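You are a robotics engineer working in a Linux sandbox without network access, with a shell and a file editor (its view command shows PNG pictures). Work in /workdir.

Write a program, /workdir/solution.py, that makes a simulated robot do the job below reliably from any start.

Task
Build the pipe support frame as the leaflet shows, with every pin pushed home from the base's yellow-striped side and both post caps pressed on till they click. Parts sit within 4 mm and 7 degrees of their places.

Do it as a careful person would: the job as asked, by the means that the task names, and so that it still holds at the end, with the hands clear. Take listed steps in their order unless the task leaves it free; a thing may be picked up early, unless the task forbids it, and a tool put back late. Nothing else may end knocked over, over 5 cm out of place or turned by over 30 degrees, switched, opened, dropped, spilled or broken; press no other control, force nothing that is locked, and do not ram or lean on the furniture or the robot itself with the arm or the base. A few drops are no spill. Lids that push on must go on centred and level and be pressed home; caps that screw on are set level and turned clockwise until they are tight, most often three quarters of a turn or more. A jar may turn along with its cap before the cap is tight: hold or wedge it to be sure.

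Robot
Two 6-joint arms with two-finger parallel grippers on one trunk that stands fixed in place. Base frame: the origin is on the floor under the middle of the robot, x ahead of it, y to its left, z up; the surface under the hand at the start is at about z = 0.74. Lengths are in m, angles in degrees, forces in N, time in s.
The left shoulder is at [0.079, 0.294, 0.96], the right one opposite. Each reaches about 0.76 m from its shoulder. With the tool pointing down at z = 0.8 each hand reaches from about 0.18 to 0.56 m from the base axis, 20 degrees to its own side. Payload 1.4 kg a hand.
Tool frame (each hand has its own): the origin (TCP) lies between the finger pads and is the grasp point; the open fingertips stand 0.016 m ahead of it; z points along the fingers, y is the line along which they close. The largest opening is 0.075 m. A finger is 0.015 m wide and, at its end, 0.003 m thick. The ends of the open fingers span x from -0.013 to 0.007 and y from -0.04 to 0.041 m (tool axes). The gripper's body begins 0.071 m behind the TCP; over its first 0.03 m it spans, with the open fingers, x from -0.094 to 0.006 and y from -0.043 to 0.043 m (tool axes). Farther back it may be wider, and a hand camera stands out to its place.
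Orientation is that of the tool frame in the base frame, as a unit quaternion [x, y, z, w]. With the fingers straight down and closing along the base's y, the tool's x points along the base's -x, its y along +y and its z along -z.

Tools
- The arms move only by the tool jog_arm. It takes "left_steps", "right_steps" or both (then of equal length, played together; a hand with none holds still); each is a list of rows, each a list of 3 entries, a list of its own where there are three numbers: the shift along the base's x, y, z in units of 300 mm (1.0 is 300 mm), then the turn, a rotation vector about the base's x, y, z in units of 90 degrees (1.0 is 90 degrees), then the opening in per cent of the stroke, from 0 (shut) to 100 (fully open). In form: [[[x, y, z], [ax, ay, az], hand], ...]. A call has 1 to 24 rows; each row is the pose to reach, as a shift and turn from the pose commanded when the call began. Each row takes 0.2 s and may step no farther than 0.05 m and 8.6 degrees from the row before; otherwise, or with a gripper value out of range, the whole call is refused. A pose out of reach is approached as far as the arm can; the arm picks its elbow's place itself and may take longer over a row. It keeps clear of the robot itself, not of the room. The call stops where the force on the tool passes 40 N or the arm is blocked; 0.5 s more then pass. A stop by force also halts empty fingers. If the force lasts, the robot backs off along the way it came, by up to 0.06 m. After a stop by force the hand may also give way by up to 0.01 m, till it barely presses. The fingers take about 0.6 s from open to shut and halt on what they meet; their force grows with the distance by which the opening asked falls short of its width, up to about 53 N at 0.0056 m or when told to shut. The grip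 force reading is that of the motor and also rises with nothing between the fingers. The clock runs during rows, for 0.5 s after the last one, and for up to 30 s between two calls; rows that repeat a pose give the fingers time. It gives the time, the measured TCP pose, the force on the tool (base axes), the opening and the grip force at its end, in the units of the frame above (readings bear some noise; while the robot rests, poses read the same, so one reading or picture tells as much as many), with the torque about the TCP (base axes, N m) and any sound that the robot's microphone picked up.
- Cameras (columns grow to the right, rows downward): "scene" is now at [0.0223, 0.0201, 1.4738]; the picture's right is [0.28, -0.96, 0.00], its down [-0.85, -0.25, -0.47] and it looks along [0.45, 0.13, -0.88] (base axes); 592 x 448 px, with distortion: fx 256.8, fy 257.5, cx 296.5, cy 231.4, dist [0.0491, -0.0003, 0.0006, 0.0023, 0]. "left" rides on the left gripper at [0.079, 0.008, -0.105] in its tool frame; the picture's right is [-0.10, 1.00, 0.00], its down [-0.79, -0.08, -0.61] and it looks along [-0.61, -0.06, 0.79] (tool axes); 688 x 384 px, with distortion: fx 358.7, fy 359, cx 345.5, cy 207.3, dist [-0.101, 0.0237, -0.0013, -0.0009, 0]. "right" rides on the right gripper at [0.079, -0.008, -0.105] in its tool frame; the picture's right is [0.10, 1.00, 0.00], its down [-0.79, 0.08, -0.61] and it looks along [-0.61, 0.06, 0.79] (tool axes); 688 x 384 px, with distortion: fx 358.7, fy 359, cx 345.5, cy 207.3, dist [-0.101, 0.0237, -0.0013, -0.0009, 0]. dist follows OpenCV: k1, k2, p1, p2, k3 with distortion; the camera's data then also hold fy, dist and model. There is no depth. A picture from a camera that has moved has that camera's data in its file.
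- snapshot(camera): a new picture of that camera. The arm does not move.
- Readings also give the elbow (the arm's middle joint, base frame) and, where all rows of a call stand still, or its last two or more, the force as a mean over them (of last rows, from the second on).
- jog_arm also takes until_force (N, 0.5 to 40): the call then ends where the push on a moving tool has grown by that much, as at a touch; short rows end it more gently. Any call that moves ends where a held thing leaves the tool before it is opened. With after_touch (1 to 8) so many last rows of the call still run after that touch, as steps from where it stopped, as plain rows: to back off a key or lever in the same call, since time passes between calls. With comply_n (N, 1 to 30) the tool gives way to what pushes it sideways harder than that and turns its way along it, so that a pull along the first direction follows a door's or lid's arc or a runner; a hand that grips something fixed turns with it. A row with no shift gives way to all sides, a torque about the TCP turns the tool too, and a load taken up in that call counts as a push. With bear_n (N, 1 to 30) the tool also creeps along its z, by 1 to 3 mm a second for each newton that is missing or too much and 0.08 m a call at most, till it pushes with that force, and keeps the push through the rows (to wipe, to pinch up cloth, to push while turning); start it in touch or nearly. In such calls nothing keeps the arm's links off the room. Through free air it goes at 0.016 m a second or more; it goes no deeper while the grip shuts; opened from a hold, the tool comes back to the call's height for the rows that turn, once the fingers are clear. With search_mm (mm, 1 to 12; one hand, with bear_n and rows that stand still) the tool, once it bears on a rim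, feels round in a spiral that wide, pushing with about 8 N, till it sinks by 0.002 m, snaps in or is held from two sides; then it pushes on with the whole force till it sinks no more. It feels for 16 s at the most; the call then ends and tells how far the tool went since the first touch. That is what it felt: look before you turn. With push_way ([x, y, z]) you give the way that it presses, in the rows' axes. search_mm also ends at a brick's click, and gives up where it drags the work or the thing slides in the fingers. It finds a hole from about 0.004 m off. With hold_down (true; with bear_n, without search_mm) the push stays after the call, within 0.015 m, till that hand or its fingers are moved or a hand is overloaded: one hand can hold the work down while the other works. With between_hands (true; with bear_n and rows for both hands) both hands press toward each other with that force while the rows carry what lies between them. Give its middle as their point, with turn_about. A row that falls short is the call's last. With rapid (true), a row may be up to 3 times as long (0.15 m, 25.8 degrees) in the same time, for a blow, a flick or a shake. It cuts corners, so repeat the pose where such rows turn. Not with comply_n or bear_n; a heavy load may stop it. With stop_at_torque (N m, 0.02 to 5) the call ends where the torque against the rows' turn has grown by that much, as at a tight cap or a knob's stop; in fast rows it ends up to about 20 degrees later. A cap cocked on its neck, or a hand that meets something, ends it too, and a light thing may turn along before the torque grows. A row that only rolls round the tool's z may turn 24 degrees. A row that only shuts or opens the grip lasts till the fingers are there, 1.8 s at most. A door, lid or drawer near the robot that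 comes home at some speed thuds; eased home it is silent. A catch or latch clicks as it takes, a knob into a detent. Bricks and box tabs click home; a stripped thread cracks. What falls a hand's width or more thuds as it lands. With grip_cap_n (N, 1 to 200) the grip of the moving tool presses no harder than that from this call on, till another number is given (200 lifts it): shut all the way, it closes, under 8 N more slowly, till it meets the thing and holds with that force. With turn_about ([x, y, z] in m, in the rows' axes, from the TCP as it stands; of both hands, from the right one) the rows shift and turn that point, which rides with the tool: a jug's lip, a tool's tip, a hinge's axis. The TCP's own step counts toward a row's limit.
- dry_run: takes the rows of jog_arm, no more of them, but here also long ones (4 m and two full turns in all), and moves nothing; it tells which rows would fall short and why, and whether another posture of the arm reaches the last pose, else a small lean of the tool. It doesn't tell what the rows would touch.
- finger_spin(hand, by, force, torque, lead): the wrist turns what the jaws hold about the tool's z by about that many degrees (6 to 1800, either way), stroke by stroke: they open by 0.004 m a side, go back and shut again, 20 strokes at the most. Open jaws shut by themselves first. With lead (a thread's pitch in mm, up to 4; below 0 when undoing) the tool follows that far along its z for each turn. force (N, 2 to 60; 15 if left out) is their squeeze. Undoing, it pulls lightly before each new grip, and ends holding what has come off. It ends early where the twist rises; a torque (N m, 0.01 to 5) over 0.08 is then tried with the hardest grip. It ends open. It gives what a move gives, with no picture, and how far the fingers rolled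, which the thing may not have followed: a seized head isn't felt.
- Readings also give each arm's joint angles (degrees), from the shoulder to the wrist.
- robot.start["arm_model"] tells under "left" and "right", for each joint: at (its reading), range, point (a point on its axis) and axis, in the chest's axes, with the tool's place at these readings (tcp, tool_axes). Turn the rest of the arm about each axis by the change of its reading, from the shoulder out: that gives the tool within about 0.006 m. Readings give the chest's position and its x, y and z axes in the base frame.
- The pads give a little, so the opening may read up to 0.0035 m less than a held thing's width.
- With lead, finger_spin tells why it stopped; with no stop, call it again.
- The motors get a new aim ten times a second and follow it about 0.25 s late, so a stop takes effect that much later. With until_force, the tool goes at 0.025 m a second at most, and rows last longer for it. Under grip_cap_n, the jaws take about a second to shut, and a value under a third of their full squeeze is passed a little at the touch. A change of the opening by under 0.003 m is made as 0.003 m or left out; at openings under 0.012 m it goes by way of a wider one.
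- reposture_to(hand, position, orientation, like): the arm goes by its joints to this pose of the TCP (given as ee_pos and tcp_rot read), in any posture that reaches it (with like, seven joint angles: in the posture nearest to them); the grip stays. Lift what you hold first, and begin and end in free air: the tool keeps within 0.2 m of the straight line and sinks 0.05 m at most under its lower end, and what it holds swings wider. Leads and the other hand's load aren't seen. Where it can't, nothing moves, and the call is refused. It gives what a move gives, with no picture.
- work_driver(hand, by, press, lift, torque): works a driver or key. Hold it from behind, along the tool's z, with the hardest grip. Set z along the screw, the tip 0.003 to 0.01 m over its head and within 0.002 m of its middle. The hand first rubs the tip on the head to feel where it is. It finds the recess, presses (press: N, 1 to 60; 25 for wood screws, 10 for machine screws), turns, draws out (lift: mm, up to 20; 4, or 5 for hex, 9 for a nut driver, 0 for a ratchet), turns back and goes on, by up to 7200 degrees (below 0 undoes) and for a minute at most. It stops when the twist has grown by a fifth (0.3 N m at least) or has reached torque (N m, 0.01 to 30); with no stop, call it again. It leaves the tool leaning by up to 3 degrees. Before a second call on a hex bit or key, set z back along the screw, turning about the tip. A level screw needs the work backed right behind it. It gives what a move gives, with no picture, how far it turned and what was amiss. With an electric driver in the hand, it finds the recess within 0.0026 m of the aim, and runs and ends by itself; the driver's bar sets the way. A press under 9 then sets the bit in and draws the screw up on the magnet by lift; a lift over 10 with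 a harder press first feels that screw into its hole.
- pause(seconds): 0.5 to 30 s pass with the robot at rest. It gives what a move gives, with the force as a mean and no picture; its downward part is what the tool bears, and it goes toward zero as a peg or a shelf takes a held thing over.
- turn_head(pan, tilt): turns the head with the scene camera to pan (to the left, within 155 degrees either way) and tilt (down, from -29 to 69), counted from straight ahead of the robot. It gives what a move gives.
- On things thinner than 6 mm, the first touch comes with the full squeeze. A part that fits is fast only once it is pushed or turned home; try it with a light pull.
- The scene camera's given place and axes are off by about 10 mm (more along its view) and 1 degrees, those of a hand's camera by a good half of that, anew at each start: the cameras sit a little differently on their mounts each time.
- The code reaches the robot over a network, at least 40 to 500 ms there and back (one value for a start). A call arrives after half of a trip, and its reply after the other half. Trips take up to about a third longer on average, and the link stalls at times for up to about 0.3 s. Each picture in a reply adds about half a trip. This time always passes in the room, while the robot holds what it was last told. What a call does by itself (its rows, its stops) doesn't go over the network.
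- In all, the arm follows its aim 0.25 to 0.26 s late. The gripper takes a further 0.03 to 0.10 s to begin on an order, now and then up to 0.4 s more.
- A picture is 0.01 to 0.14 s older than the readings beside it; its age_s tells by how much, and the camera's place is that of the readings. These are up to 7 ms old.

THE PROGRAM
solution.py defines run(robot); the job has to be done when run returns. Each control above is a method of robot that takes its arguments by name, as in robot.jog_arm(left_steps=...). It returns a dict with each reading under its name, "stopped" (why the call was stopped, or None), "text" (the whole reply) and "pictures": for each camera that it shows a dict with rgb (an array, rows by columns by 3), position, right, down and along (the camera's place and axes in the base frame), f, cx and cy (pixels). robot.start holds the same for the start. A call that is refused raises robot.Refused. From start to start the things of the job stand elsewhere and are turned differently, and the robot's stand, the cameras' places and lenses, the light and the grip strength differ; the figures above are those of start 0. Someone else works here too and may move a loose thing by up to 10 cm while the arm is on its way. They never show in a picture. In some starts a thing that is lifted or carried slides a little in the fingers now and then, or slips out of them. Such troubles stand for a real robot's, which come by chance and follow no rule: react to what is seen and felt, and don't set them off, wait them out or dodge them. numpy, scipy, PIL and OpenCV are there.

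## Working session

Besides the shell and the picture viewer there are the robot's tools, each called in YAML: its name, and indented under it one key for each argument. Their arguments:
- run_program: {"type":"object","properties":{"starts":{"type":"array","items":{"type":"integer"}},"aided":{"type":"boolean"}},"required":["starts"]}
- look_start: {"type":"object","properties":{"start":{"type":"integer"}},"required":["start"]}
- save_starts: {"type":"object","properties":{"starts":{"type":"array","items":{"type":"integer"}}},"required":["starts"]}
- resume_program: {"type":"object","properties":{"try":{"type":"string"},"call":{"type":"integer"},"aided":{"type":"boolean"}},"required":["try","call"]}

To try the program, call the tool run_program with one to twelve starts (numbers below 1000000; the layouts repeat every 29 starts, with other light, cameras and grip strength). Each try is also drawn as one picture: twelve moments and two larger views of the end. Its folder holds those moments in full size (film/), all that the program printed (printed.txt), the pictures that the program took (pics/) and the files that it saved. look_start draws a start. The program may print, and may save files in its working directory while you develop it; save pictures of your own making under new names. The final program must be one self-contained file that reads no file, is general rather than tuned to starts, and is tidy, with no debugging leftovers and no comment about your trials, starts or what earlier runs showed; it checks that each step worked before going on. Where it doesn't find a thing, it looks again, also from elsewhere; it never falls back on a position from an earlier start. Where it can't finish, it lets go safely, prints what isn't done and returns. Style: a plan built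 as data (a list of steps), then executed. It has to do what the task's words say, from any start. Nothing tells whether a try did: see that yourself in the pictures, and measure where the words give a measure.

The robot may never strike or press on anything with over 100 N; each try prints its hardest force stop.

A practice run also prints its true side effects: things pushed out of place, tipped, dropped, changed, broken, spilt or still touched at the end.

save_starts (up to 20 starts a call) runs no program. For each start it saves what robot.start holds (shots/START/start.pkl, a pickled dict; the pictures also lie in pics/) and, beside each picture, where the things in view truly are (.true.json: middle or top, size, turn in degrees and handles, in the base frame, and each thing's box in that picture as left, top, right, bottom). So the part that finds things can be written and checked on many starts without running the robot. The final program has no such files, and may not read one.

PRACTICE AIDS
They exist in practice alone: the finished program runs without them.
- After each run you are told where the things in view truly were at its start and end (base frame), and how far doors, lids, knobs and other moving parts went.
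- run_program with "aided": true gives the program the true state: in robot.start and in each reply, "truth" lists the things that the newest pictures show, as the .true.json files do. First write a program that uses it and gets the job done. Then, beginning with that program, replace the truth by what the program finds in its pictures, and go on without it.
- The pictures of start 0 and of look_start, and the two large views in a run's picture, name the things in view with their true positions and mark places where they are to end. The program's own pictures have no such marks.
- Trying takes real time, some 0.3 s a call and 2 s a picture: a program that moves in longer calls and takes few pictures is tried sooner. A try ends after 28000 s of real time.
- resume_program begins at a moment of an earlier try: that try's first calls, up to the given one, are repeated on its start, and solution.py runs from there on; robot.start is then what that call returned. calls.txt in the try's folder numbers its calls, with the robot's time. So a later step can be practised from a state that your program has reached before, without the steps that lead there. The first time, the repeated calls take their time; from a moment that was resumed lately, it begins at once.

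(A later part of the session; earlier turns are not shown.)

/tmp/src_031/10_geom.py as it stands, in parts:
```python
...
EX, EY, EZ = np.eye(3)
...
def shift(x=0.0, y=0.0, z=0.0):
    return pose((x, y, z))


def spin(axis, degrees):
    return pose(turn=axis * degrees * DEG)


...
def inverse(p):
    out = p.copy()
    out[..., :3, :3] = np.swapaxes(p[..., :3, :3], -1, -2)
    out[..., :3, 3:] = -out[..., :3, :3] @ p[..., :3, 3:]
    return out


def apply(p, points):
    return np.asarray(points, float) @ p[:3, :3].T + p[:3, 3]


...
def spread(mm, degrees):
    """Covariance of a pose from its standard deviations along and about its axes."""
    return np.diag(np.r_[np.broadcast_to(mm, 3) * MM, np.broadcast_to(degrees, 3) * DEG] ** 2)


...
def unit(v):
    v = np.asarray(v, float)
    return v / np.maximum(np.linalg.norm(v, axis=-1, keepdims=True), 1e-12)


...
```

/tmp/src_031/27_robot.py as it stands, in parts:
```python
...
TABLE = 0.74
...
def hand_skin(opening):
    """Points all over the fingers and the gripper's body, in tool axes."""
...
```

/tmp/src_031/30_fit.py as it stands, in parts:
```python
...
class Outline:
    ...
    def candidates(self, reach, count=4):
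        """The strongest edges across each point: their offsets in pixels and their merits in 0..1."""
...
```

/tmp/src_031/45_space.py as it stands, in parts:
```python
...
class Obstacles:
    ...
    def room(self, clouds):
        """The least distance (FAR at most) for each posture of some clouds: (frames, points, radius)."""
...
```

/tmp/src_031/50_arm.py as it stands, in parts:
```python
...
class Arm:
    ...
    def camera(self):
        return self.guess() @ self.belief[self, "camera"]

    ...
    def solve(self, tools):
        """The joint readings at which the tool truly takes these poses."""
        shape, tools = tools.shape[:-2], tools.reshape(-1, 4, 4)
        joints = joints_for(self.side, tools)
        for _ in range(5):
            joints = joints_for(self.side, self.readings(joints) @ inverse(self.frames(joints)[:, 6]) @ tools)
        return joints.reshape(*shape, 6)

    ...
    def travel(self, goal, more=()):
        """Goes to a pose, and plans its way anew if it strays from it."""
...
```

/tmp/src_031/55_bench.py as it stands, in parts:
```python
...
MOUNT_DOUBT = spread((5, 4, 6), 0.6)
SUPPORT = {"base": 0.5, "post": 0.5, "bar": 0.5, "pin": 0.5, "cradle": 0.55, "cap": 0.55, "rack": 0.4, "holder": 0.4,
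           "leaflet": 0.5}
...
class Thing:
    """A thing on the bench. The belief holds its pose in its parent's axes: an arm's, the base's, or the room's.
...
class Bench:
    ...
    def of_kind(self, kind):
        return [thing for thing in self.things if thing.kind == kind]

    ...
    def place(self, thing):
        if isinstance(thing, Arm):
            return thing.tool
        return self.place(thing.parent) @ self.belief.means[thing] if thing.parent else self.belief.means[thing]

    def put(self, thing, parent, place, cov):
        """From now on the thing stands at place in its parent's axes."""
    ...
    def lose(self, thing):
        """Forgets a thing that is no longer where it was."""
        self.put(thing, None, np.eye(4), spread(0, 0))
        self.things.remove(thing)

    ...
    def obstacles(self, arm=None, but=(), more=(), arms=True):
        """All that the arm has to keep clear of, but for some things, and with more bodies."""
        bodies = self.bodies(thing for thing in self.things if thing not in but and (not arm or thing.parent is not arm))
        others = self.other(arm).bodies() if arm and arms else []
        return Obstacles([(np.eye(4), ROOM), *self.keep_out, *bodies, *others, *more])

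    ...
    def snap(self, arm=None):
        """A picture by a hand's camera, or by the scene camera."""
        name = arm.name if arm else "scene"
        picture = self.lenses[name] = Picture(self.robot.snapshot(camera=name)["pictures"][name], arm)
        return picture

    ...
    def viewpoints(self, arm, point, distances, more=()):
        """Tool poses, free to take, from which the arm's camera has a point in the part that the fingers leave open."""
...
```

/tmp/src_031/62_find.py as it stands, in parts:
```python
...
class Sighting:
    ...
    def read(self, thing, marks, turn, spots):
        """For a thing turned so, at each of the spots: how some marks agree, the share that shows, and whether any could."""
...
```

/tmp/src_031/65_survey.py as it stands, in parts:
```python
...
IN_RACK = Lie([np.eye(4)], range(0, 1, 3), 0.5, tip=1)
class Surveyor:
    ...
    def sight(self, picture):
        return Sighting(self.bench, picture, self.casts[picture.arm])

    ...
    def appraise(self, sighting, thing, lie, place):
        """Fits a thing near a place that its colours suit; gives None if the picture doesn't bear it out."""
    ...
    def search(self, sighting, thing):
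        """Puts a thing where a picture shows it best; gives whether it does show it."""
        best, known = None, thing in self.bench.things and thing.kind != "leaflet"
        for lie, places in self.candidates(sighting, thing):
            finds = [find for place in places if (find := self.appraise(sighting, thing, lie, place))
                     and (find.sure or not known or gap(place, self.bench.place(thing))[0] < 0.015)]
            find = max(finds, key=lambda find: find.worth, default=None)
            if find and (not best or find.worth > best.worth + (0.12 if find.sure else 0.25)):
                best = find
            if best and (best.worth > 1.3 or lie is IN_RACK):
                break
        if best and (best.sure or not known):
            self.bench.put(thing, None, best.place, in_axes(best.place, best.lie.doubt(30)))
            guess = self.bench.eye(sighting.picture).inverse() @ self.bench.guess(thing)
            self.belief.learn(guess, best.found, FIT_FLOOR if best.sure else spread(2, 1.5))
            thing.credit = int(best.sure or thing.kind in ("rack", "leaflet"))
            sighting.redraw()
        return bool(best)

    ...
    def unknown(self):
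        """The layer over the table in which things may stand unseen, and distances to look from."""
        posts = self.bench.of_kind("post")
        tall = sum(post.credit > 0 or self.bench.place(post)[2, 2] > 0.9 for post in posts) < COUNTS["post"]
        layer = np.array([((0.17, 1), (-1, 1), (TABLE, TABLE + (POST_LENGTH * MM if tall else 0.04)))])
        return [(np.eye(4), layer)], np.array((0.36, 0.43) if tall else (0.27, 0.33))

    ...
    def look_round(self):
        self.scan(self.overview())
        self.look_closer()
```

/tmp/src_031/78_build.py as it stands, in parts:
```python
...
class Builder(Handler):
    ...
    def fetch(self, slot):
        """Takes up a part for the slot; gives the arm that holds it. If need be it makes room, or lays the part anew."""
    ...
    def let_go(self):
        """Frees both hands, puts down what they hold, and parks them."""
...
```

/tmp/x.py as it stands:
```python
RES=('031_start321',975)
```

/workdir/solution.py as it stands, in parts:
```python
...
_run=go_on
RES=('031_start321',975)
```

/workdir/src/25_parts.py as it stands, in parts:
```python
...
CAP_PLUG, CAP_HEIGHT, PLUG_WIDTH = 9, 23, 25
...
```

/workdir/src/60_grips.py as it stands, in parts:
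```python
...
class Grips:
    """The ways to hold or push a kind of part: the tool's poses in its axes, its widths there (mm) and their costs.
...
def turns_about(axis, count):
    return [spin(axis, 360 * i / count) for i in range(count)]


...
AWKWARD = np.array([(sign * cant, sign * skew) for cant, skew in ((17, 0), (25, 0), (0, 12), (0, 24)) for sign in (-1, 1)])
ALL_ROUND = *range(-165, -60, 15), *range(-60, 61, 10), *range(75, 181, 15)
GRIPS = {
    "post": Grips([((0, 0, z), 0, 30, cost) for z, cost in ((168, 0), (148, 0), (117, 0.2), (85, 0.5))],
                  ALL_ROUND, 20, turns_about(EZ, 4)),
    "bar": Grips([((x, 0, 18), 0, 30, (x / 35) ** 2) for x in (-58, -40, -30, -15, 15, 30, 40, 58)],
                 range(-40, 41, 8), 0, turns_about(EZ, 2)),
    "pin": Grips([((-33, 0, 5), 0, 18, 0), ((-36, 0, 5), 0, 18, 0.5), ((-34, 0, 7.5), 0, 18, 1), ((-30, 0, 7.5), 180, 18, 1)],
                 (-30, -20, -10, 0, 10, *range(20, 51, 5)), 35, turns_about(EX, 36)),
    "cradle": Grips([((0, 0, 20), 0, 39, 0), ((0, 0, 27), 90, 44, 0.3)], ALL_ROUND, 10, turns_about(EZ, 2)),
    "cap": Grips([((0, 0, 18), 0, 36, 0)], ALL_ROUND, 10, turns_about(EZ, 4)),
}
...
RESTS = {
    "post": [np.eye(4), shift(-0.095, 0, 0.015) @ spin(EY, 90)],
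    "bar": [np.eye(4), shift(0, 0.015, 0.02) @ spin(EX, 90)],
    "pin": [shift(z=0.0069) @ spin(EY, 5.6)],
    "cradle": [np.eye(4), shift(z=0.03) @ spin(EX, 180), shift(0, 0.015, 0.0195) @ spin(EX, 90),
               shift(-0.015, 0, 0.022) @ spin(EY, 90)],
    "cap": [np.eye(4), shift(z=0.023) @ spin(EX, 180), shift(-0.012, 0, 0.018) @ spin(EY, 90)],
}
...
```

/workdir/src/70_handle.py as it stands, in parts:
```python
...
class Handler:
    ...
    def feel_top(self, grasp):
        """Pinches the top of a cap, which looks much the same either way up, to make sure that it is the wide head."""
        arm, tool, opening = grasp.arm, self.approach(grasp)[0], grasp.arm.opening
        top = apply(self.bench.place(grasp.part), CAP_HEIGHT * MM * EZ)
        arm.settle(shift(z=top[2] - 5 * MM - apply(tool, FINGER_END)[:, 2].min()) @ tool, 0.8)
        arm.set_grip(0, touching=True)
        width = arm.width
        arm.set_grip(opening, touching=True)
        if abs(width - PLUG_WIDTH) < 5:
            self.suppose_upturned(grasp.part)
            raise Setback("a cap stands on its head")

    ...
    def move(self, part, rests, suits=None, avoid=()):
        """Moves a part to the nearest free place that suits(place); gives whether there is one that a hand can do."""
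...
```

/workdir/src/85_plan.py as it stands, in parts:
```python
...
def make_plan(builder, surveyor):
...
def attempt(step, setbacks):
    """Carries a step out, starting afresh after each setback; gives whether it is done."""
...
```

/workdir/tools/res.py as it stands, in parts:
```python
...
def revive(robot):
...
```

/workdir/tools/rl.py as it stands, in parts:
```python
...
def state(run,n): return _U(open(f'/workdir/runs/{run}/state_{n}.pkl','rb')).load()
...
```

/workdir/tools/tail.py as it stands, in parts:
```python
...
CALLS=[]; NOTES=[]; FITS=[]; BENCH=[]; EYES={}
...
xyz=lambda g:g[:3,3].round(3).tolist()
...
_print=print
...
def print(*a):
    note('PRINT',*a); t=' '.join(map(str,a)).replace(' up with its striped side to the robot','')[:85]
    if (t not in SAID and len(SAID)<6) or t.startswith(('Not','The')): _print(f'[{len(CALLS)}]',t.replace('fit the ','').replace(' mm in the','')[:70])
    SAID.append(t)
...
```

```bash
cd /workdir; tools/py - <<'E'
import sys,re; sys.path.insert(0,'tools'); from ed import sub
sub('src/60_grips.py','''Grips([((0, 0, 20), 0, 39, 0), ((0, 0, 27), 90, 44, 0.3)], ALL_ROUND, 10, turns_about(EZ, 2)),''',
'''Grips([((0, 0, 20), 0, 39, 0), ((0, 0, 27), 90, 44, 0.3), ((0, 0, 13), 0, 39, 5)],
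                    ALL_ROUND, 10, turns_about(EZ, 2)),''')
sub('src/60_grips.py','''Grips([((0, 0, 18), 0, 36, 0)], ALL_ROUND''','''Grips([((0, 0, 18), 0, 36, 0), ((0, 0, 7), 0, 36, 5)], ALL_ROUND''')
E
cat > tools/flip.py <<'E'
import sys; sys.path.insert(0,'tools')
from scn import *
rng=np.random.default_rng(int(sys.argv[1])); kind=sys.argv[2]
def trial(rest):
    B,_=state('031_start321',975); b=B.bench
    for a in b.arms:
        if a.load: b.lose(a.load)
        a.joints=a.command=a.solve(a.parking); a.width=75
    slot=[s for s in B.slots if s.kind==kind][-1]; i=B.slots.index(slot)
    for s in B.slots[i:]:
        if s.part: b.lose(s.part); s.part=None
    while True:
        P=shift(rng.uniform(.22,.6),rng.uniform(-.5,.42),TABLE)@spin(EZ,rng.uniform(0,360))@RESTS[kind][rest]
        part=Thing(kind)
        if b.obstacles().room([(P[None]@shift(z=0),part.shape.skin[apply(P,part.shape.skin)[:,2]>TABLE+.012],0)])[0]>0.011: break
    b.put(part,None,P,spread(1,1)); log=[]
    def take(g): log.append(f'{g.arm.name[0]}{g.hold//len(ALL_ROUND)}/{ALL_ROUND[g.hold%len(ALL_ROUND)]}'); B.g=g
    def set_down(arm,place): b.put(part,None,place,spread(1,1)); log.append('t%.0f'%np.degrees(np.arccos(place[2,2].clip(-1,1))))
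    B.take=take; B.set_down=set_down; B.close_on=lambda g:log.append('drag'); b.look=lambda *a:None
    for a in b.arms: a.glide=a.set_grip=lambda *a,**k:None; a.withdraw=lambda:None
    t=time.time()
    try: B.fetch(slot)
    except Setback as e: log.append('FAIL '+str(e))
    print(kind,rest,(P[:2,3]*1000).round(),*log,'%.0fs'%(time.time()-t),flush=True)
for rest in range(1,len(RESTS[kind])):
    for k in range(4): trial(rest)
E
timeout 550 tools/py tools/flip.py 1 cap > /tmp/m0.txt 2>&1 & timeout 550 tools/py tools/flip.py 2 cradle > /tmp/m1.txt 2>&1; wait; cat /tmp/m0.txt /tmp/m1.txt
```

```text
cap 1 [414. 374.] l1/180 t180 l1/180 t180 l1/180 t180 l1/180 t180 l1/180 t180 l1/180 t180 FAIL no cap can be taken 21s
cap 1 [230. 193.] l1/150 t180 l1/150 t180 l1/150 t180 l1/150 t180 l1/150 t180 l1/150 t180 FAIL no cap can be taken 30s
cap 1 [ 297. -259.] r1/180 t180 r1/150 t180 r1/180 t180 r1/150 t180 r1/180 t180 r1/150 t180 FAIL no cap can be taken 24s
cap 1 [327. -54.] l1/180 t180 l1/180 t180 l1/180 t180 l1/180 t180 l1/180 t180 l1/180 t180 FAIL no cap can be taken 33s
cap 2 [ 313. -350.] r1/90 0s
cap 2 [505.  70.] l1/105 0s
cap 2 [247. -17.] FAIL no cap can be taken 4s
cap 2 [236. 100.] r0/60 0s
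cradle 1 [ 319. -225.] r2/180 t180 r2/150 t180 r2/180 t180 r2/150 t180 r2/180 t180 r2/150 t180 FAIL no cradle can be taken 26s
cradle 1 [255.  52.] l2/150 t180 l2/150 t180 l2/150 t180 l2/150 t180 l2/150 t180 l2/150 t180 FAIL no cradle can be taken 26s
cradle 1 [ 291. -449.] r2/180 t180 r2/150 t180 r2/180 t180 r2/150 t180 r2/180 t180 r2/150 t180 FAIL no cradle can be taken 16s
cradle 1 [384. 116.] r2/180 t180 r2/180 t180 r2/180 t180 r2/180 t180 r2/180 t180 r2/180 t180 FAIL no cradle can be taken 25s
cradle 2 [474. 384.] l1/-75 t90 l1/75 1s
cradle 2 [338. 336.] l1/-90 t90 l1/75 1s
cradle 2 [ 474. -389.] r1/90 0s
cradle 2 [310. 307.] l1/-105 t90 l1/75 1s
cradle 3 [555.  85.] FAIL no cradle can be taken 2s
cradle 3 [540. -28.] FAIL no cradle can be taken 1s
cradle 3 [346. -34.] FAIL no cradle can be taken 3s
cradle 3 [ 263. -450.] r0/60 t90 r0/60 t90 r0/60 t90 r0/60 t90 r0/60 t90 r0/60 t90 FAIL no cradle can be taken 35s
```

```bash
cd /workdir; tools/py - <<'E'
import sys,re; sys.path.insert(0,'tools'); from ed import sub
sub('src/60_grips.py','((0, 0, 13), 0, 39, 5)]','((-12, 0, 15), 0, 39, 4)]')
sub('src/60_grips.py','((0, 0, 7), 0, 36, 5)]','((-13, 0, 8), 0, 36, 4)]')
sub('src/60_grips.py','ALL_ROUND = *range(-165, -60, 15), *range(-60, 61, 10), *range(75, 181, 15)','ALL_ROUND = range(-170, 181, 10)')
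E
tools/py - <<'E'
exec(open('tools/rl.py').read())
sk=hand_skin(50)
for kind,sp in (('cap',1),('cradle',2)):
  g=GRIPS[kind]
  for r,rest in enumerate(RESTS[kind]):
    out=[]
    for i,l in enumerate(ALL_ROUND):
        m=max(apply(rest@t@g.holds[sp*36+i],sk)[:,2].min() for t in g.twins if abs((rest@t@g.holds[sp*36+i])[2,1])<.1) if any(abs((rest@t@g.holds[sp*36+i])[2,1])<.1 for t in g.twins) else -1
        if m>0: out.append(f'{l}:{m*1000:.0f}')
    print(kind,r,*out)
E
```

```text
cap 0
cap 1 -170:4 -160:3 -150:2 -140:2 -130:2 -120:3 -110:4 -100:5 -90:7 150:5 160:5 170:5 180:5
cap 2 -170:7 50:5 60:21 70:21 80:21 90:21 100:20 110:19 120:18 130:18 140:18 150:19 160:20 170:21 180:23
cradle 0 -30:5 -20:5 -10:5 0:5 10:4 20:3 30:2 40:2 50:2 60:3 70:4 80:5 90:7
cradle 1 -170:4 -160:3 -150:2 -140:2 -130:2 -120:3 -110:4 -100:5 -90:7 150:5 160:5 170:5 180:5
cradle 2
cradle 3 -170:10 -120:0 -10:0 0:2 50:8 60:24 70:24 80:24 90:24 100:23 110:22 120:21 130:21 140:21 150:22 160:23 170:24 180:26
```

```bash
cd /workdir; tools/py - <<'E'
import sys,re; sys.path.insert(0,'tools'); from ed import sub
sub('src/60_grips.py','''Grips([((0, 0, 20), 0, 39, 0), ((0, 0, 27), 90, 44, 0.3), ((-12, 0, 15), 0, 39, 4)],
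                    ALL_ROUND''','''Grips([((0, 0, 20), 0, 39, 0), ((0, 0, 27), 90, 44, 0.3), ((12, 0, 13), 0, 39, 3), ((-12, 0, 20), 0, 39, 3)],
                    ALL_ROUND''')
sub('src/60_grips.py','((-13, 0, 8), 0, 36, 4)]','((14, 0, 7), 0, 36, 3)]')
sub('src/60_grips.py','shift(-0.015, 0, 0.022) @ spin(EY, 90)','shift(0.015, 0, 0.022) @ spin(EY, -90)')
sub('src/60_grips.py','shift(-0.012, 0, 0.018) @ spin(EY, 90)','shift(0.012, 0, 0.018) @ spin(EY, -90)')
E
timeout 550 tools/py tools/flip.py 1 cap > /tmp/m0.txt 2>&1 & timeout 550 tools/py tools/flip.py 2 cradle > /tmp/m1.txt 2>&1; wait; cat /tmp/m0.txt /tmp/m1.txt
```

```text
cap 1 [414. 374.] l1/-130 t90 l0/100 3s
cap 1 [230. 193.] r1/-130 t90 r0/60 4s
cap 1 [ 297. -259.] r1/-130 t90 r0/70 3s
cap 1 [327. -54.] r1/-130 t90 r0/60 4s
cap 2 [526.  58.] l0/-70 t90 l0/100 2s
cap 2 [223. -11.] r0/80 0s
cap 2 [251.  80.] l0/-90 t90 r0/90 2s
cap 2 [271. 243.] l0/100 0s
cradle 1 [ 319. -225.] l2/-130 t90 l3/60 4s
cradle 1 [255.  52.] l2/-130 t90 l3/60 4s
cradle 1 [ 291. -449.] r2/-130 t90 r3/60 2s
cradle 1 [384. 116.] r2/180 t180 l2/-130 t90 l3/70 6s
cradle 2 [474. 384.] l1/-90 t90 l1/100 1s
cradle 2 [338. 336.] l1/100 0s
cradle 2 [ 474. -389.] r1/90 0s
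cradle 2 [310. 307.] l1/-90 t90 l1/80 1s
cradle 3 [530. 101.] FAIL no cradle can be taken 3s
cradle 3 [530. -56.] FAIL no cradle can be taken 1s
cradle 3 [352.  -4.] FAIL no cradle can be taken 3s
cradle 3 [ 254. -479.] r3/60 0s
```

```bash
cd /workdir; tools/dv tools/res.py /tmp/x.py
```

```text
(no output)
```

resume_program:
  try: "031_start321"
  call: 975

```text
start 321: the program ran to its end; ended at 1874 s after 221 calls; force stops 0; side effects: none; picture: runs/035_start321/film.png
truly, at the start (base frame, m): frame base middle [0.401, -0.056, 0.768], turned -172.0 degrees; frame post middle [0.261, 0.175, 0.835], turned 101.0 degrees; frame pin middle [0.388, 0.282, 0.763], turned -90.0 degrees; frame pin middle [0.388, 0.23, 0.763], turned -90.0 degrees; frame pin middle [0.388, 0.178, 0.763], turned -90.0 degrees; frame crossbar middle [0.428, 0.083, 0.755], turned -167.0 degrees; pipe cradle middle [0.497, 0.425, 0.755], turned -54.0 degrees; frame post middle [0.485, -0.458, 0.835], turned 26.0 degrees; frame pin middle [0.388, -0.318, 0.763], turned -90.0 degrees; frame pin middle [0.388, -0.37, 0.763], turned -90.0 degrees; frame pin middle [0.388, -0.422, 0.763], turned -90.0 degrees; frame crossbar middle [0.275, -0.385, 0.755], turned -103.0 degrees; post cap middle [0.58, 0.269, 0.751], turned -116.0 degrees; post cap middle [0.396, -0.206, 0.751], turned 180.0 degrees; leaflet middle [0.687, 0.0, 0.873], turned -84.0 degrees
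truly, at the end (base frame, m): frame base middle [0.458, -0.106, 0.768], turned -83.0 degrees; frame post middle [0.446, -0.007, 0.847], turned 7.0 degrees; frame pin middle [0.462, -0.207, 0.886], turned -84.0 degrees; frame pin middle [0.439, -0.008, 0.886], turned -83.0 degrees; frame pin middle [0.438, -0.007, 0.816], turned -83.0 degrees; frame crossbar middle [0.458, -0.107, 0.906], turned 97.0 degrees; pipe cradle middle [0.458, -0.107, 0.854], turned -83.0 degrees; frame post middle [0.469, -0.205, 0.847], turned 97.0 degrees; frame pin middle [0.434, -0.008, 0.782], turned -84.0 degrees; frame pin middle [0.457, -0.207, 0.782], turned -81.0 degrees; frame pin middle [0.461, -0.206, 0.816], turned -84.0 degrees; frame crossbar middle [0.458, -0.106, 0.836], turned 97.0 degrees; pipe cradle middle [0.459, -0.107, 0.924], turned 97.0 degrees; post cap middle [0.469, -0.205, 0.945], turned -173.0 degrees; post cap middle [0.446, -0.007, 0.945], turned 97.0 degrees; lock bolt middle [0.312, 0.494, 0.772], turned -90.0 degrees
[18] cap on the right post: a cap stands on its head
[33] cap on the right post: a cap isn't where it was
[221] The frame is built.
cpu 32 calls 221
```

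```bash
cd /workdir; tools/n 035_start321 17 400 all| grep "take\|set_down\|mount\|PRINT\|MOVED\|pinch\|search\|inspect\|!!\|fit.* cap\|probe" | cut -c1-130 | head -50
```

```text
[17]   pinch left 24.1
[18] PRINT fit the cap on the right post: a cap stands on its head
[24] mount ======== cap on the right post
[24] take left cap cost 7.2 hold 71 [14.  0.  7.] lean 180 twin 3 cant 0 way 0
[29]    fit 29 left cap  n160 sup 0.64 sur 3.5 fr 3.2 [ 0.8  5.3 -0.1 -0.1  0.2  1.2]
[32]    fit 32 left cap  n160 sup 0.52 sur 0.7 fr 0.0 [ 0.6 -0.1 -0.  -0.  -0.  -0. ]
[33]    fit 33 left cap  n160 sup 0.53 sur 0.2 fr 1.2 [ 0.5 -0.1  0.  -0.   0.   0.2]
[33]    fit 33 left cap  n160 sup 0.53 sur 0.0 fr 5.1 [ 0.5 -0.1  0.  -0.   0.   0.2]
[33] PRINT fit the cap on the right post: a cap isn't where it was
[39]   search 39 cap new none [0.42, -0.56, 0.74] y30 t0 n158 sup 0.40 sur 9 col 0.37 sh 1.00 no | [0.424, -0.56, 0.763] y0 t180 n
[42]   search 42 cap old FOUND c1 [0.468, 0.388, 0.74] y30 t0 n160 sup 0.66 sur 8 col 0.80 sh 1.00 ok | [0.464, 0.396, 0.74] y45 t
[42] mount ======== cap on the right post
[42] take left cap cost 1.0 hold 14 [ 0.  0. 18.] lean 30 twin 3 cant 0 way 2
[46]    fit 46 left cap  n72 sup 0.92 sur 27.1 fr 1.5 [ 3.8 -7.4 -1.6 -0.1 -0.  -1. ]
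[49]    fit 49 left cap  n72 sup 0.92 sur 14.2 fr 0.3 [ 0.8 -2.5 -1.  -0.   0.  -0.2]
[57]   pinch left 30.0
[64]   pinch left 35.2
[67]    fit 67 left cap held n44 sup 0.95 sur 4.0 fr 1.0 [-0.8  0.1 -2.1  0.   0.4 -0.1]
[67] set_down cap [0.29, 0.3, 0.74]
[71]    fit 71 left cap held n44 sup 0.95 sur 1.2 fr 0.2 [-0.  -0.1 -1.   0.   0.2 -0. ]
[80]   probe -> short -5.9 side [-1.5 -0.2  0. ]
[84]    fit 84 left cap  n72 sup 0.89 sur 1.9 fr 2.4 [-1.8 -0.  -1.  -0.  -0.   0.5]
[84] take right cap cost 2.3 hold 22 [ 0.  0. 18.] lean 50 twin 0 cant 0 way 0
[91]    fit 91 right cap  n124 sup 0.47 sur 7.1 fr 1.3 [ 0.4  3.5  1.4  0.  -0.2  0.7]
[91]    fit 91 right cap  n124 sup 0.46 sur 2.2 fr 3.7 [ 1.   3.6  1.3 -0.  -0.1  1.1]
[92]    fit 92 right cap  n146 sup 0.90 sur 5.6 fr 2.3 [ 3.4  2.2 -2.1 -0.   0.2  0.1]
[92] PRINT fit the cap on the right post: a cap stands on its head
[100] mount ======== cap on the right post
[100] take right cap cost 8.2 hold 40 [14.  0.  7.] lean 130 twin 2 cant 0 way 0
[106]    fit 106 right cap  n144 sup 0.90 sur 0.7 fr 1.0 [-0.1 -1.1  0.   0.   0.1  0.2]
[109]    fit 109 right cap  n93 sup 0.82 sur 1.9 fr 0.2 [-0.3 -1.   0.  -0.   0.  -0. ]
[113]   pinch right 35.2
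[116]    fit 116 right cap held n48 sup 0.86 sur 1.8 fr 0.8 [-0.3  0.1 -1.1 -0.4 -0.6  0.1]
[116] set_down cap [0.27, -0.112, 0.758]
[120]    fit 120 right cap held n48 sup 0.89 sur 2.1 fr 0.0 [ 0.4 -0.   0.1  0.3  0.8 -0. ]
[128]   probe -> short -2.6 side [ 1.4  0.4 -0. ]
[132]    fit 132 right cap  n147 sup 0.75 sur 1.2 fr 2.3 [-0.3 -0.9  1.6 -0.9 -0.1 -0. ]
[132] take right cap cost 2.0 hold 23 [ 0.  0. 18.] lean 60 twin 2 cant 0 way 2
[136]    fit 136 right cap  n61 sup 0.80 sur 1.3 fr 1.6 [ 0.2 -1.3 -1.1  0.3 -0.   0. ]
[139]    fit 139 right cap  n57 sup 0.81 sur 0.3 fr 0.0 [ 0.2 -0.1  0.2  0.1 -0.   0. ]
[142]   pinch right 35.2
[145]    fit 145 right cap held n58 sup 0.66 sur 3.7 fr 1.0 [-0.3  0.6 -0.2 -0.5  0.4 -0.5]
[149]    fit 149 right cap held n59 sup 0.78 sur 2.5 fr 0.0 [ 0.3 -0.5  0.1  0.1  0.3  0.2]
[151]    fit 151 right cap held n59 sup 0.78 sur 1.5 fr 0.0 [ 0.3 -0.4  0.  -0.   0.3 -0. ]
[155]    fit 154 left cap held n56 sup 0.82 sur 0.9 fr 0.0 [-0.7 -0.4 -0.1 -0.1 -0.   0.2]
[155]    fit 155 right cap held n59 sup 0.77 sur 0.7 fr 0.0 [ 0.2 -0.2  0.   0.1  0.1 -0. ]
[174]   probe -> short 1.0 side [-0.5 -1.7  0. ]
[181]    fit 181 right cap  n129 sup 0.74 sur 0.8 fr 1.3 [ 0.   0.3 -0.2  1.6  0.6  0.1]
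[181]   inspect -> cap on the right post [0.9 0.2 1.7]
[191] !! ['heard: snap']
```

```bash
cd /workdir; tools/py - <<'E'
import sys,re; sys.path.insert(0,'tools'); from ed import sub
sub('src/70_handle.py','if abs(width - PLUG_WIDTH) < 5:','if abs(width - PLUG_WIDTH) < 7.5:')
sub('src/55_bench.py','"cap": 0.55, "rack"','"cap": 0.5, "rack"')
E
cat > /tmp/x.py <<'E'
RES=('031_start337',955)
def exp(robot):
    builder,sv=revive(robot); bench=builder.bench
    builder.let_go(); sv.look_round()
    def cr(): return [t for t in bench.of_kind('cradle') if t.loose][0]
    def views(c):
        arm=bench.arms[1]; P=bench.place(c); point=apply(P,[0,0,.015])
        tools=bench.viewpoints(arm,point,np.array((0.27,0.33)),sv.unknown()[0])
        for i in bench.rng.permutation(len(tools))[:5]:
            arm.travel(tools[i]); p=bench.snap(arm); s=sv.sight(p); out=[]
            for lie,places in sv.candidates(s,c):
                F=sorted((f for pl in places if (f:=sv.appraise(s,c,lie,pl))),key=lambda f:-f.worth)[:2]
                out+=[f'{f.worth:.2f}/{f.found.support:.2f} z{(inverse(f.place)[:3,2]).round(0).astype(int).tolist()}' for f in F]+['|']
            EYES[p.call]=s.camera
            _print(round(np.degrees(np.arcsin(unit(s.camera[:3,3]-point)[2]))),*out)
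    spot=lambda pl: abs(pl[0,3]-.33)<.06 and pl[1,3]<-.4
    _print('upright'); views(cr())
    _print('end',builder.move(cr(),RESTS['cradle'][3:],spot) or builder.move(cr(),RESTS['cradle'][:1],spot) and builder.move(cr(),RESTS['cradle'][3:])); views(cr())
    _print('down',builder.move(cr(),RESTS['cradle'][1:2])); views(cr())
_run=exp
E
tools/dv tools/res.py /tmp/x.py
```

```text
(no output)
```

resume_program:
  try: "031_start337"
  call: 955

```text
start 337: the program ran to its end; ended at 1502 s after 61 calls; force stops 0; side effects: none; picture: runs/036_start337/film.png
truly, at the start (base frame, m): frame base middle [0.57, -0.013, 0.768], turned -92.0 degrees; frame post middle [0.701, 0.305, 0.835], turned 107.0 degrees; frame pin middle [0.438, 0.332, 0.763], turned -90.0 degrees; frame pin middle [0.438, 0.28, 0.763], turned -90.0 degrees; frame pin middle [0.438, 0.228, 0.763], turned -90.0 degrees; frame crossbar middle [0.327, 0.337, 0.755], turned 86.0 degrees; pipe cradle middle [0.415, 0.053, 0.755], turned -148.0 degrees; frame post middle [0.424, -0.146, 0.835], turned 77.0 degrees; frame pin middle [0.438, -0.268, 0.763], turned -90.0 degrees; frame pin middle [0.438, -0.32, 0.763], turned -90.0 degrees; frame pin middle [0.438, -0.372, 0.763], turned -90.0 degrees; frame crossbar middle [0.343, -0.27, 0.755], turned -94.0 degrees; pipe cradle middle [0.626, -0.346, 0.755], turned -81.0 degrees; post cap middle [0.43, 0.425, 0.751], turned -108.0 degrees; post cap middle [0.703, -0.345, 0.751], turned -6.0 degrees; lock bolt middle [0.362, 0.544, 0.772], turned -90.0 degrees
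truly, at the end (base frame, m): frame base middle [0.451, -0.047, 0.768], turned -82.0 degrees; frame post middle [0.466, -0.146, 0.847], turned 8.0 degrees; frame pin middle [0.458, -0.147, 0.886], turned -81.0 degrees; frame pin middle [0.43, 0.051, 0.886], turned -81.0 degrees; frame pin middle [0.458, -0.146, 0.816], turned -83.0 degrees; frame crossbar middle [0.451, -0.047, 0.906], turned -82.0 degrees; pipe cradle middle [0.452, -0.048, 0.854], turned 98.0 degrees; frame post middle [0.437, 0.052, 0.847], turned -82.0 degrees; frame pin middle [0.424, 0.051, 0.782], turned -80.0 degrees; frame pin middle [0.453, -0.148, 0.782], turned -81.0 degrees; frame pin middle [0.429, 0.051, 0.816], turned -82.0 degrees; frame crossbar middle [0.451, -0.047, 0.836], turned 98.0 degrees; pipe cradle middle [0.383, -0.437, 0.755], turned -44.0 degrees; post cap middle [0.43, 0.425, 0.751], turned -108.0 degrees; post cap middle [0.703, -0.345, 0.751], turned -6.0 degrees; lock bolt middle [0.362, 0.544, 0.772], turned -90.0 degrees
upright
20 1.56/0.77 z[0, 0, 1] 1.52/0.77 z[0, 0, 1] | 1.35/0.56 z[0, 0, -1] 1.34/0.58 z[0, 0, -1] |
35 1.59/0.87 z[0, 0, 1] 1.56/0.87 z[0, 0, 1] | |
51 1.70/0.91 z[0, 0, 1] 1.69/0.91 z[0, 0, 1] | 1.33/0.63 z[0, 0, -1] 1.32/0.62 z[0, 0, -1] |
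20 1.44/0.82 z[0, 0, 1] 1.40/0.82 z[0, 0, 1] | |
35 1.63/0.89 z[0, 0, 1] 1.61/0.88 z[0, 0, 1] | 1.24/0.63 z[0, 0, -1] |
end False
50 1.65/0.85 z[0, 0, 1] 1.63/0.85 z[0, 0, 1] | 1.40/0.63 z[0, 0, -1] 1.40/0.63 z[0, 0, -1] |
20 1.63/0.84 z[0, 0, 1] 1.60/0.84 z[0, 0, 1] | |
80 1.67/0.90 z[0, 0, 1] 1.66/0.89 z[0, 0, 1] | 1.47/0.70 z[0, 0, -1] 1.46/0.69 z[0, 0, -1] |
35 1.67/0.87 z[0, 0, 1] 1.64/0.87 z[0, 0, 1] | |
65 1.69/0.90 z[0, 0, 1] 1.69/0.90 z[0, 0, 1] | 1.47/0.70 z[0, 0, -1] 1.47/0.69 z[0, 0, -1] |
down False
65 1.74/0.94 z[0, 0, 1] 1.72/0.94 z[0, 0, 1] | 1.38/0.61 z[1, 0, 0] 1.36/0.58 z[0, 0, -1] |
80 1.70/0.92 z[0, 0, 1] 1.69/0.92 z[0, 0, 1] | 1.44/0.71 z[1, 0, 0] 1.36/0.65 z[1, 0, 0] |
66 1.74/0.94 z[0, 0, 1] 1.72/0.94 z[0, 0, 1] | 1.36/0.65 z[0, 0, -1] 1.35/0.65 z[0, 0, -1] |
35 1.70/0.90 z[0, 0, 1] 1.69/0.91 z[0, 0, 1] | 1.46/0.71 z[0, 0, -1] 1.46/0.71 z[0, 0, -1] |
65 1.72/0.92 z[0, 0, 1] 1.70/0.92 z[0, 0, 1] | |
cpu 45 calls 61
```

```bash
cd /workdir; tools/py - <<'E'
import sys,re; sys.path.insert(0,'tools'); from ed import sub
sub('src/65_survey.py','if best and (best.worth > 1.3 or lie is IN_RACK):','if best and (best.worth > (1.55 if best.sure else 1.3) or lie is IN_RACK):')
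E
cat > /tmp/x.py <<'E'
RES=('031_start337',955,17)
def exp(robot):
    builder,sv=revive(robot); bench=builder.bench
    builder.let_go(); sv.look_round()
    def cr(): return [t for t in bench.of_kind('cradle') if t.loose][0]
    def refind():
        P=bench.place(cr()); bench.lose(cr()); builder.let_go(); sv.look_round(); Q=bench.place(cr())
        _print(len(CALLS),inverse(P)[:3,2].round(1),inverse(Q)[:3,2].round(1),xyz(P),xyz(Q))
    spot=lambda pl: abs(pl[0,3]-.33)<.06 and pl[1,3]<-.4
    builder.move(cr(),RESTS['cradle'][:1],spot)
    _print('end',builder.move(cr(),[RESTS['cradle'][3]@spin(EZ,180)])); refind(); refind()
    _print('down',builder.move(cr(),RESTS['cradle'][1:2])); refind(); refind()
    plan=make_plan(builder,sv)
    for step in plan[16:19]: _print(step.name,attempt(step,(Setback,robot.Refused)))
_run=exp
E
tools/dv tools/res.py /tmp/x.py
```

```text
(no output)
```

resume_program:
  try: "031_start337"
  call: 955

```text
start 337: the program ran to its end; ended at 1912 s after 310 calls; force stops 0; side effects: none; picture: runs/037_start337/film.png
truly, at the start (base frame, m): frame base middle [0.57, -0.013, 0.768], turned -92.0 degrees; frame post middle [0.701, 0.305, 0.835], turned 107.0 degrees; frame pin middle [0.438, 0.332, 0.763], turned -90.0 degrees; frame pin middle [0.438, 0.28, 0.763], turned -90.0 degrees; frame pin middle [0.438, 0.228, 0.763], turned -90.0 degrees; frame crossbar middle [0.327, 0.337, 0.755], turned 86.0 degrees; pipe cradle middle [0.415, 0.053, 0.755], turned -148.0 degrees; frame post middle [0.424, -0.146, 0.835], turned 77.0 degrees; frame pin middle [0.438, -0.268, 0.763], turned -90.0 degrees; frame pin middle [0.438, -0.32, 0.763], turned -90.0 degrees; frame pin middle [0.438, -0.372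, 0.763], turned -90.0 degrees; frame crossbar middle [0.343, -0.27, 0.755], turned -94.0 degrees; pipe cradle middle [0.626, -0.346, 0.755], turned -81.0 degrees; post cap middle [0.43, 0.425, 0.751], turned -108.0 degrees; post cap middle [0.703, -0.345, 0.751], turned -6.0 degrees; lock bolt middle [0.362, 0.544, 0.772], turned -90.0 degrees
truly, at the end (base frame, m): frame base middle [0.451, -0.047, 0.768], turned -82.0 degrees; frame post middle [0.466, -0.146, 0.847], turned 8.0 degrees; frame pin middle [0.458, -0.147, 0.886], turned -81.0 degrees; frame pin middle [0.43, 0.051, 0.886], turned -81.0 degrees; frame pin middle [0.458, -0.146, 0.816], turned -83.0 degrees; frame crossbar middle [0.452, -0.046, 0.906], turned -82.0 degrees; pipe cradle middle [0.452, -0.048, 0.854], turned 98.0 degrees; frame post middle [0.437, 0.052, 0.847], turned -82.0 degrees; frame pin middle [0.424, 0.051, 0.782], turned -80.0 degrees; frame pin middle [0.453, -0.148, 0.782], turned -81.0 degrees; frame pin middle [0.429, 0.051, 0.816], turned -82.0 degrees; frame crossbar middle [0.452, -0.047, 0.836], turned 98.0 degrees; pipe cradle middle [0.452, -0.046, 0.924], turned 99.0 degrees; post cap middle [0.437, 0.052, 0.945], turned -82.0 degrees; post cap middle [0.466, -0.146, 0.945], turned 8.0 degrees; lock bolt middle [0.362, 0.544, 0.772], turned -90.0 degrees
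end True
77 [-1. -0. -0.] [ 1. -0.  0.] [0.381, -0.429, 0.762] [0.382, -0.428, 0.762]
92 [ 1. -0.  0.] [ 1. -0.  0.] [0.382, -0.428, 0.762] [0.38, -0.428, 0.762]
down False
99 [ 1. -0.  0.] [ 1.  0. -0.] [0.38, -0.428, 0.762] [0.38, -0.427, 0.762]
106 [ 1.  0. -0.] [ 1. -0.  0.] [0.38, -0.427, 0.762] [0.381, -0.427, 0.762]
fit the cradle on the upper crossbar True
fit the cap on the left post True
[242] cap on the right post: a cap isn't where it was
fit the cap on the right post True
cpu 108 calls 310
```

```bash
cd /workdir; tools/n 037_start337 100 900 | grep "take\|set_down\|mount\|PRINT\|MOVED\|pinch\|inspect\|!!\|drag" | cut -c1-120 | head -50
```

```text
[106] mount ======== cradle on the upper crossbar
[106] take right cradle cost 4.2 hold 130 [-12.   0.  20.] lean 50 twin 1 cant 0 way 0
[115]   pinch right 38.4
[165]   inspect -> cradle on the upper crossbar [-0.8  0.1  0.9]
[165] mount ======== cap on the left post
[165] take left cap cost 1.4 hold 19 [ 0.  0. 18.] lean 20 twin 3 cant 0 way 0
[178]   pinch left 35.0
[183]   pinch left 35.0
[214]   inspect -> cap on the left post [-0.5  0.6  2.8]
[231] !! ['heard: snap']
[236]   inspect -> cap on the left post [-0.9  0.5  1.2]
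[236] mount ======== cap on the right post
[236] take right cap cost 2.2 hold 22 [ 0.  0. 18.] lean 50 twin 0 cant 0 way 0
[242] PRINT fit the cap on the right post: a cap isn't where it was
[248] mount ======== cap on the right post
[248] drag_out cap
[260]   pinch right 35.6
[268]   pinch right 35.6
[272]   drag_out -> True [0.655, -0.294, 0.741]
[272] take right cap cost 4.8 hold 20 [ 0.  0. 18.] lean 30 twin 0 cant 0 way 0
[281]   pinch right 35.0
[284]   pinch right 35.0
[304] !! ['heard: snap']
[310]   inspect -> cap on the right post [-0.6  0.3  0.9]
```

```bash
cd /workdir; tools/n 031_start330 440 790 | grep "take\|set_down\|mount\|PRINT\|MOVED\|probe\|inspect\|!!\|doubts" | cut -c1-120 | head -70
```

```text
[444]   probe -> short 47.5 side [0.2 1.3 0.3]
[448]   doubts_at_mouth -> [0.53]
[454]   doubts_at_mouth -> [0.35]
[467]   probe -> short 48.1 side [ 0.2  1.1 -0.6]
[471]   doubts_at_mouth -> [0.51]
[474]   doubts_at_mouth -> [0.35]
[487]   probe -> short 48.5 side [ 0.2  1.4 -0.8]
[491]   doubts_at_mouth -> [0.52]
[494]   doubts_at_mouth -> [0.37]
[504]   probe -> short 44.5 side [-0.2 -1.1  1.6]
[508]   doubts_at_mouth -> [0.53]
[511]   doubts_at_mouth -> [0.38]
[524]   probe -> short 48.4 side [0.2 1.2 0.2]
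[528]   doubts_at_mouth -> [0.54]
[531]   doubts_at_mouth -> [0.5]
[548]   probe -> short 48.9 side [ 0.   0.2 -0.8]
[552]   doubts_at_mouth -> [0.58]
[555]   doubts_at_mouth -> [0.42]
[573]   probe -> short 44.7 side [0.  0.3 1.2]
[577]   doubts_at_mouth -> [0.58]
[580]   doubts_at_mouth -> [0.44]
[593]   probe -> short 48.6 side [ 0.1  0.8 -0.3]
[597]   doubts_at_mouth -> [0.57]
[600]   doubts_at_mouth -> [0.45]
[609]   probe -> short 48.0 side [-0.1 -0.7  0.5]
[614]   doubts_at_mouth -> [0.6]
[617]   doubts_at_mouth -> [0.47]
[630]   probe -> short 48.8 side [ 0.2  1.3 -0.2]
[634]   doubts_at_mouth -> [0.6]
[637]   doubts_at_mouth -> [0.56]
[646]   probe -> short 48.5 side [0.2 1.2 0.6]
[650]   doubts_at_mouth -> [0.62]
[653]   doubts_at_mouth -> [0.49]
[662]   probe -> short 48.2 side [0.1 0.6 0.3]
[666]   doubts_at_mouth -> [0.63]
[669]   doubts_at_mouth -> [0.5]
[682]   probe -> short 24.5 side [-0.  -0.1  1.3]
[686]   doubts_at_mouth -> [0.63]
[689]   doubts_at_mouth -> [0.52]
[703]   probe -> short 18.1 side [ 0.1 -0.1  1.5]
[704] PRINT fit the pin at 65 mm in the right post: the pin doesn't go in
[708] set_down pin [0.35, -0.14, 0.747]
[717]   probe -> short 1.5 side [ 1.1 -2.3  0. ]
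[724] mount ======== pin at 65 mm in the right post
[724] take right pin cost 3.2 hold 29 [-34.    0.    7.5] lean 20 twin 0 cant 0 way 0
[741]   doubts_at_mouth -> [0.43]
[750]   probe -> short 47.4 side [ 0.   0.  -0.3]
[754]   doubts_at_mouth -> [0.48]
[759]   doubts_at_mouth -> [0.33]
[778]   probe -> short 43.0 side [ 0.2  1.1 -0.2]
[781]   doubts_at_mouth -> [0.47]
[784]   doubts_at_mouth -> [0.34]
```

```bash
cd /workdir; tools/n 031_start330 780 900 | grep "take\|set_down\|mount\|PRINT\|MOVED\|probe\|inspect\|!!" | cut -c1-120 | head -12;  tools/n 031_start330 395 470 all | grep -v "doubts\|travel" | cut -c1-110 | head -40; for d in runs/03[01]_*; do awk '/mount =====/{n=$0; c=0} /probe -> short/{ if (n ~ /pin/ && $5>12) f++ } END {printf "%d ", f}' $d/notes.txt; done
```

```text
[794]   probe -> short 45.9 side [ 0.2  1.  -0. ]
[827]   probe -> short -2.4 side [0.1 0.7 0.9]
[835]   inspect -> pin at 65 mm in the right post [0.5 0.6 3.5]
[835] mount ======== lower crossbar
[835] take left bar cost 2.1 hold 14 [-40.   0.  18.] lean 16 twin 1 cant 0 way 0
[883]   probe -> short 1.5 side [-0.7  0.4  0. ]
[889]   inspect -> lower crossbar [-0.   0.5  1.3]
[889] mount ======== cradle on the lower crossbar
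[889] take left cradle cost 2.7 hold 41 [ 0.  0. 27.] lean 0 twin 1 cant 0 way 0
[412]   probe -> short -0.9 side [-0.1 -0.7 -0.2]
[417]    fit 417 left base  n252 sup 0.72 sur 0.6 fr 0.7 [ 0.2 -0.2 -0.1  0.1  0.1 -0.2]
[417]    fit 417 left post  n281 sup 0.73 sur 2.0 fr 0.0 [ 0.3  0.2  0.5  0.2  0.1 -0. ]
[417]    fit 417 left pin  n165 sup 0.72 sur 7.0 fr 1.5 [-1.   0.4  0.9  0.  -3.5 -0.2]
[417]   inspect -> pin at 65 mm in the left post [1.  0.7 3.4]
[417] mount ======== pin at 65 mm in the right post
[417] take right pin cost 4.1 hold 29 [-34.    0.    7.5] lean 20 twin 0 cant 0 way 0
[420]    fit 420 right pin  n203 sup 0.70 sur 1.6 fr 1.2 [-0.7  0.1  0.7  0.   0.4  0.1]
[423]    fit 423 right pin  n201 sup 0.63 sur 2.1 fr 0.2 [-1.3 -0.3  0.5 -0.   0.3 -0.1]
[429]    fit 429 right pin held n149 sup 0.69 sur 0.7 fr 0.6 [ 0.3 -0.1 -0.6  0.   0.4 -0.4]
[432]    fit 432 right base  n386 sup 0.78 sur 4.2 fr 0.3 [-1.7 -0.3 -0.3 -0.1  0.1  0.4]
[432]    fit 432 right post  n41 sup 0.85 sur 2.9 fr 0.0 [ 0.5  0.5 -0.2 -0.1  0.1  0.6]
[432]    fit 432 right pin held n146 sup 0.53 sur 3.7 fr 0.0 [ 0.1 -0.4 -0.   0.  -0.2 -0.4]
[435]    fit 435 right base  n399 sup 0.78 sur 1.9 fr 0.0 [-0.5 -0.7  0.2 -0.  -0.   0.1]
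[435]    fit 435 right post  n40 sup 0.88 sur 0.5 fr 0.0 [-0.   0.2 -0.  -0.   0.   0.3]
[435]    fit 435 right pin held n147 sup 0.53 sur 1.2 fr 0.0 [ 0.1 -0.1 -0.2  0.   0.  -0.2]
[444]   probe -> short 47.5 side [0.2 1.3 0.3]
[446]    fit 446 right base  n400 sup 0.77 sur 1.9 fr 0.0 [-0.2 -0.7  0.9 -0.   0.1  0. ]
[446]    fit 446 right post  n40 sup 0.86 sur 0.3 fr 0.0 [ 0.1  0.1 -0.2 -0.   0.1 -0. ]
[446]    fit 446 right pin held n146 sup 0.56 sur 1.7 fr 0.5 [-0.  -0.3  0.7  0.  -1.2 -0.6]
[448]    fit 448 right base  n401 sup 0.76 sur 16.9 fr 0.0 [ 1.2  2.1 -1.   0.  -0.  -0.1]
[448]    fit 448 right post  n34 sup 0.86 sur 2.0 fr 0.0 [ 0.4  0.2 -0.1 -0.1  0.2 -0. ]
[448]    fit 448 right pin held n148 sup 0.61 sur 3.5 fr 0.0 [-0.2  0.3  0.7  0.  -0.7  0.1]
[454]    fit 453 left base  n112 sup 0.58 sur 2.7 fr 0.0 [ 1.7  0.4  0.5 -0.  -0.1  0. ]
[454]    fit 453 left post  n285 sup 0.73 sur 2.5 fr 0.0 [-0.8  0.1  0.7  0.1  0.  -0.3]
[454]    fit 454 right base  n398 sup 0.78 sur 1.9 fr 0.0 [-0.1  0.3 -0.3 -0.   0.1  0.1]
[454]    fit 454 right post  n32 sup 0.83 sur 0.2 fr 0.0 [ 0.1  0.  -0.1 -0.   0.1 -0. ]
[454]    fit 453 left pin held n142 sup 0.56 sur 4.7 fr 0.0 [ 0.4  0.1 -1.   0.   0.9 -0.1]
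[454]    fit 454 right pin held n147 sup 0.57 sur 2.3 fr 0.0 [-0.1  0.2  0.3  0.  -0.3  0.1]
[467]   probe -> short 48.1 side [ 0.2  1.1 -0.6]
[469]    fit 469 right base  n393 sup 0.78 sur 3.1 fr 0.0 [-0.9 -1.3 -0.  -0.1 -0.   0.1]
[469]    fit 469 right post  n38 sup 0.84 sur 0.9 fr 0.0 [ 0.1 -0.2 -0.   0.   0.1 -0.4]
[469]    fit 469 right pin held n151 sup 0.59 sur 8.3 fr 0.5 [-0.6  1.3  0.5  0.1 -0.1  1.7]
3 2 3 1 6 4 2 0 3 1 1 1 1 17 0 2 1 6 
```

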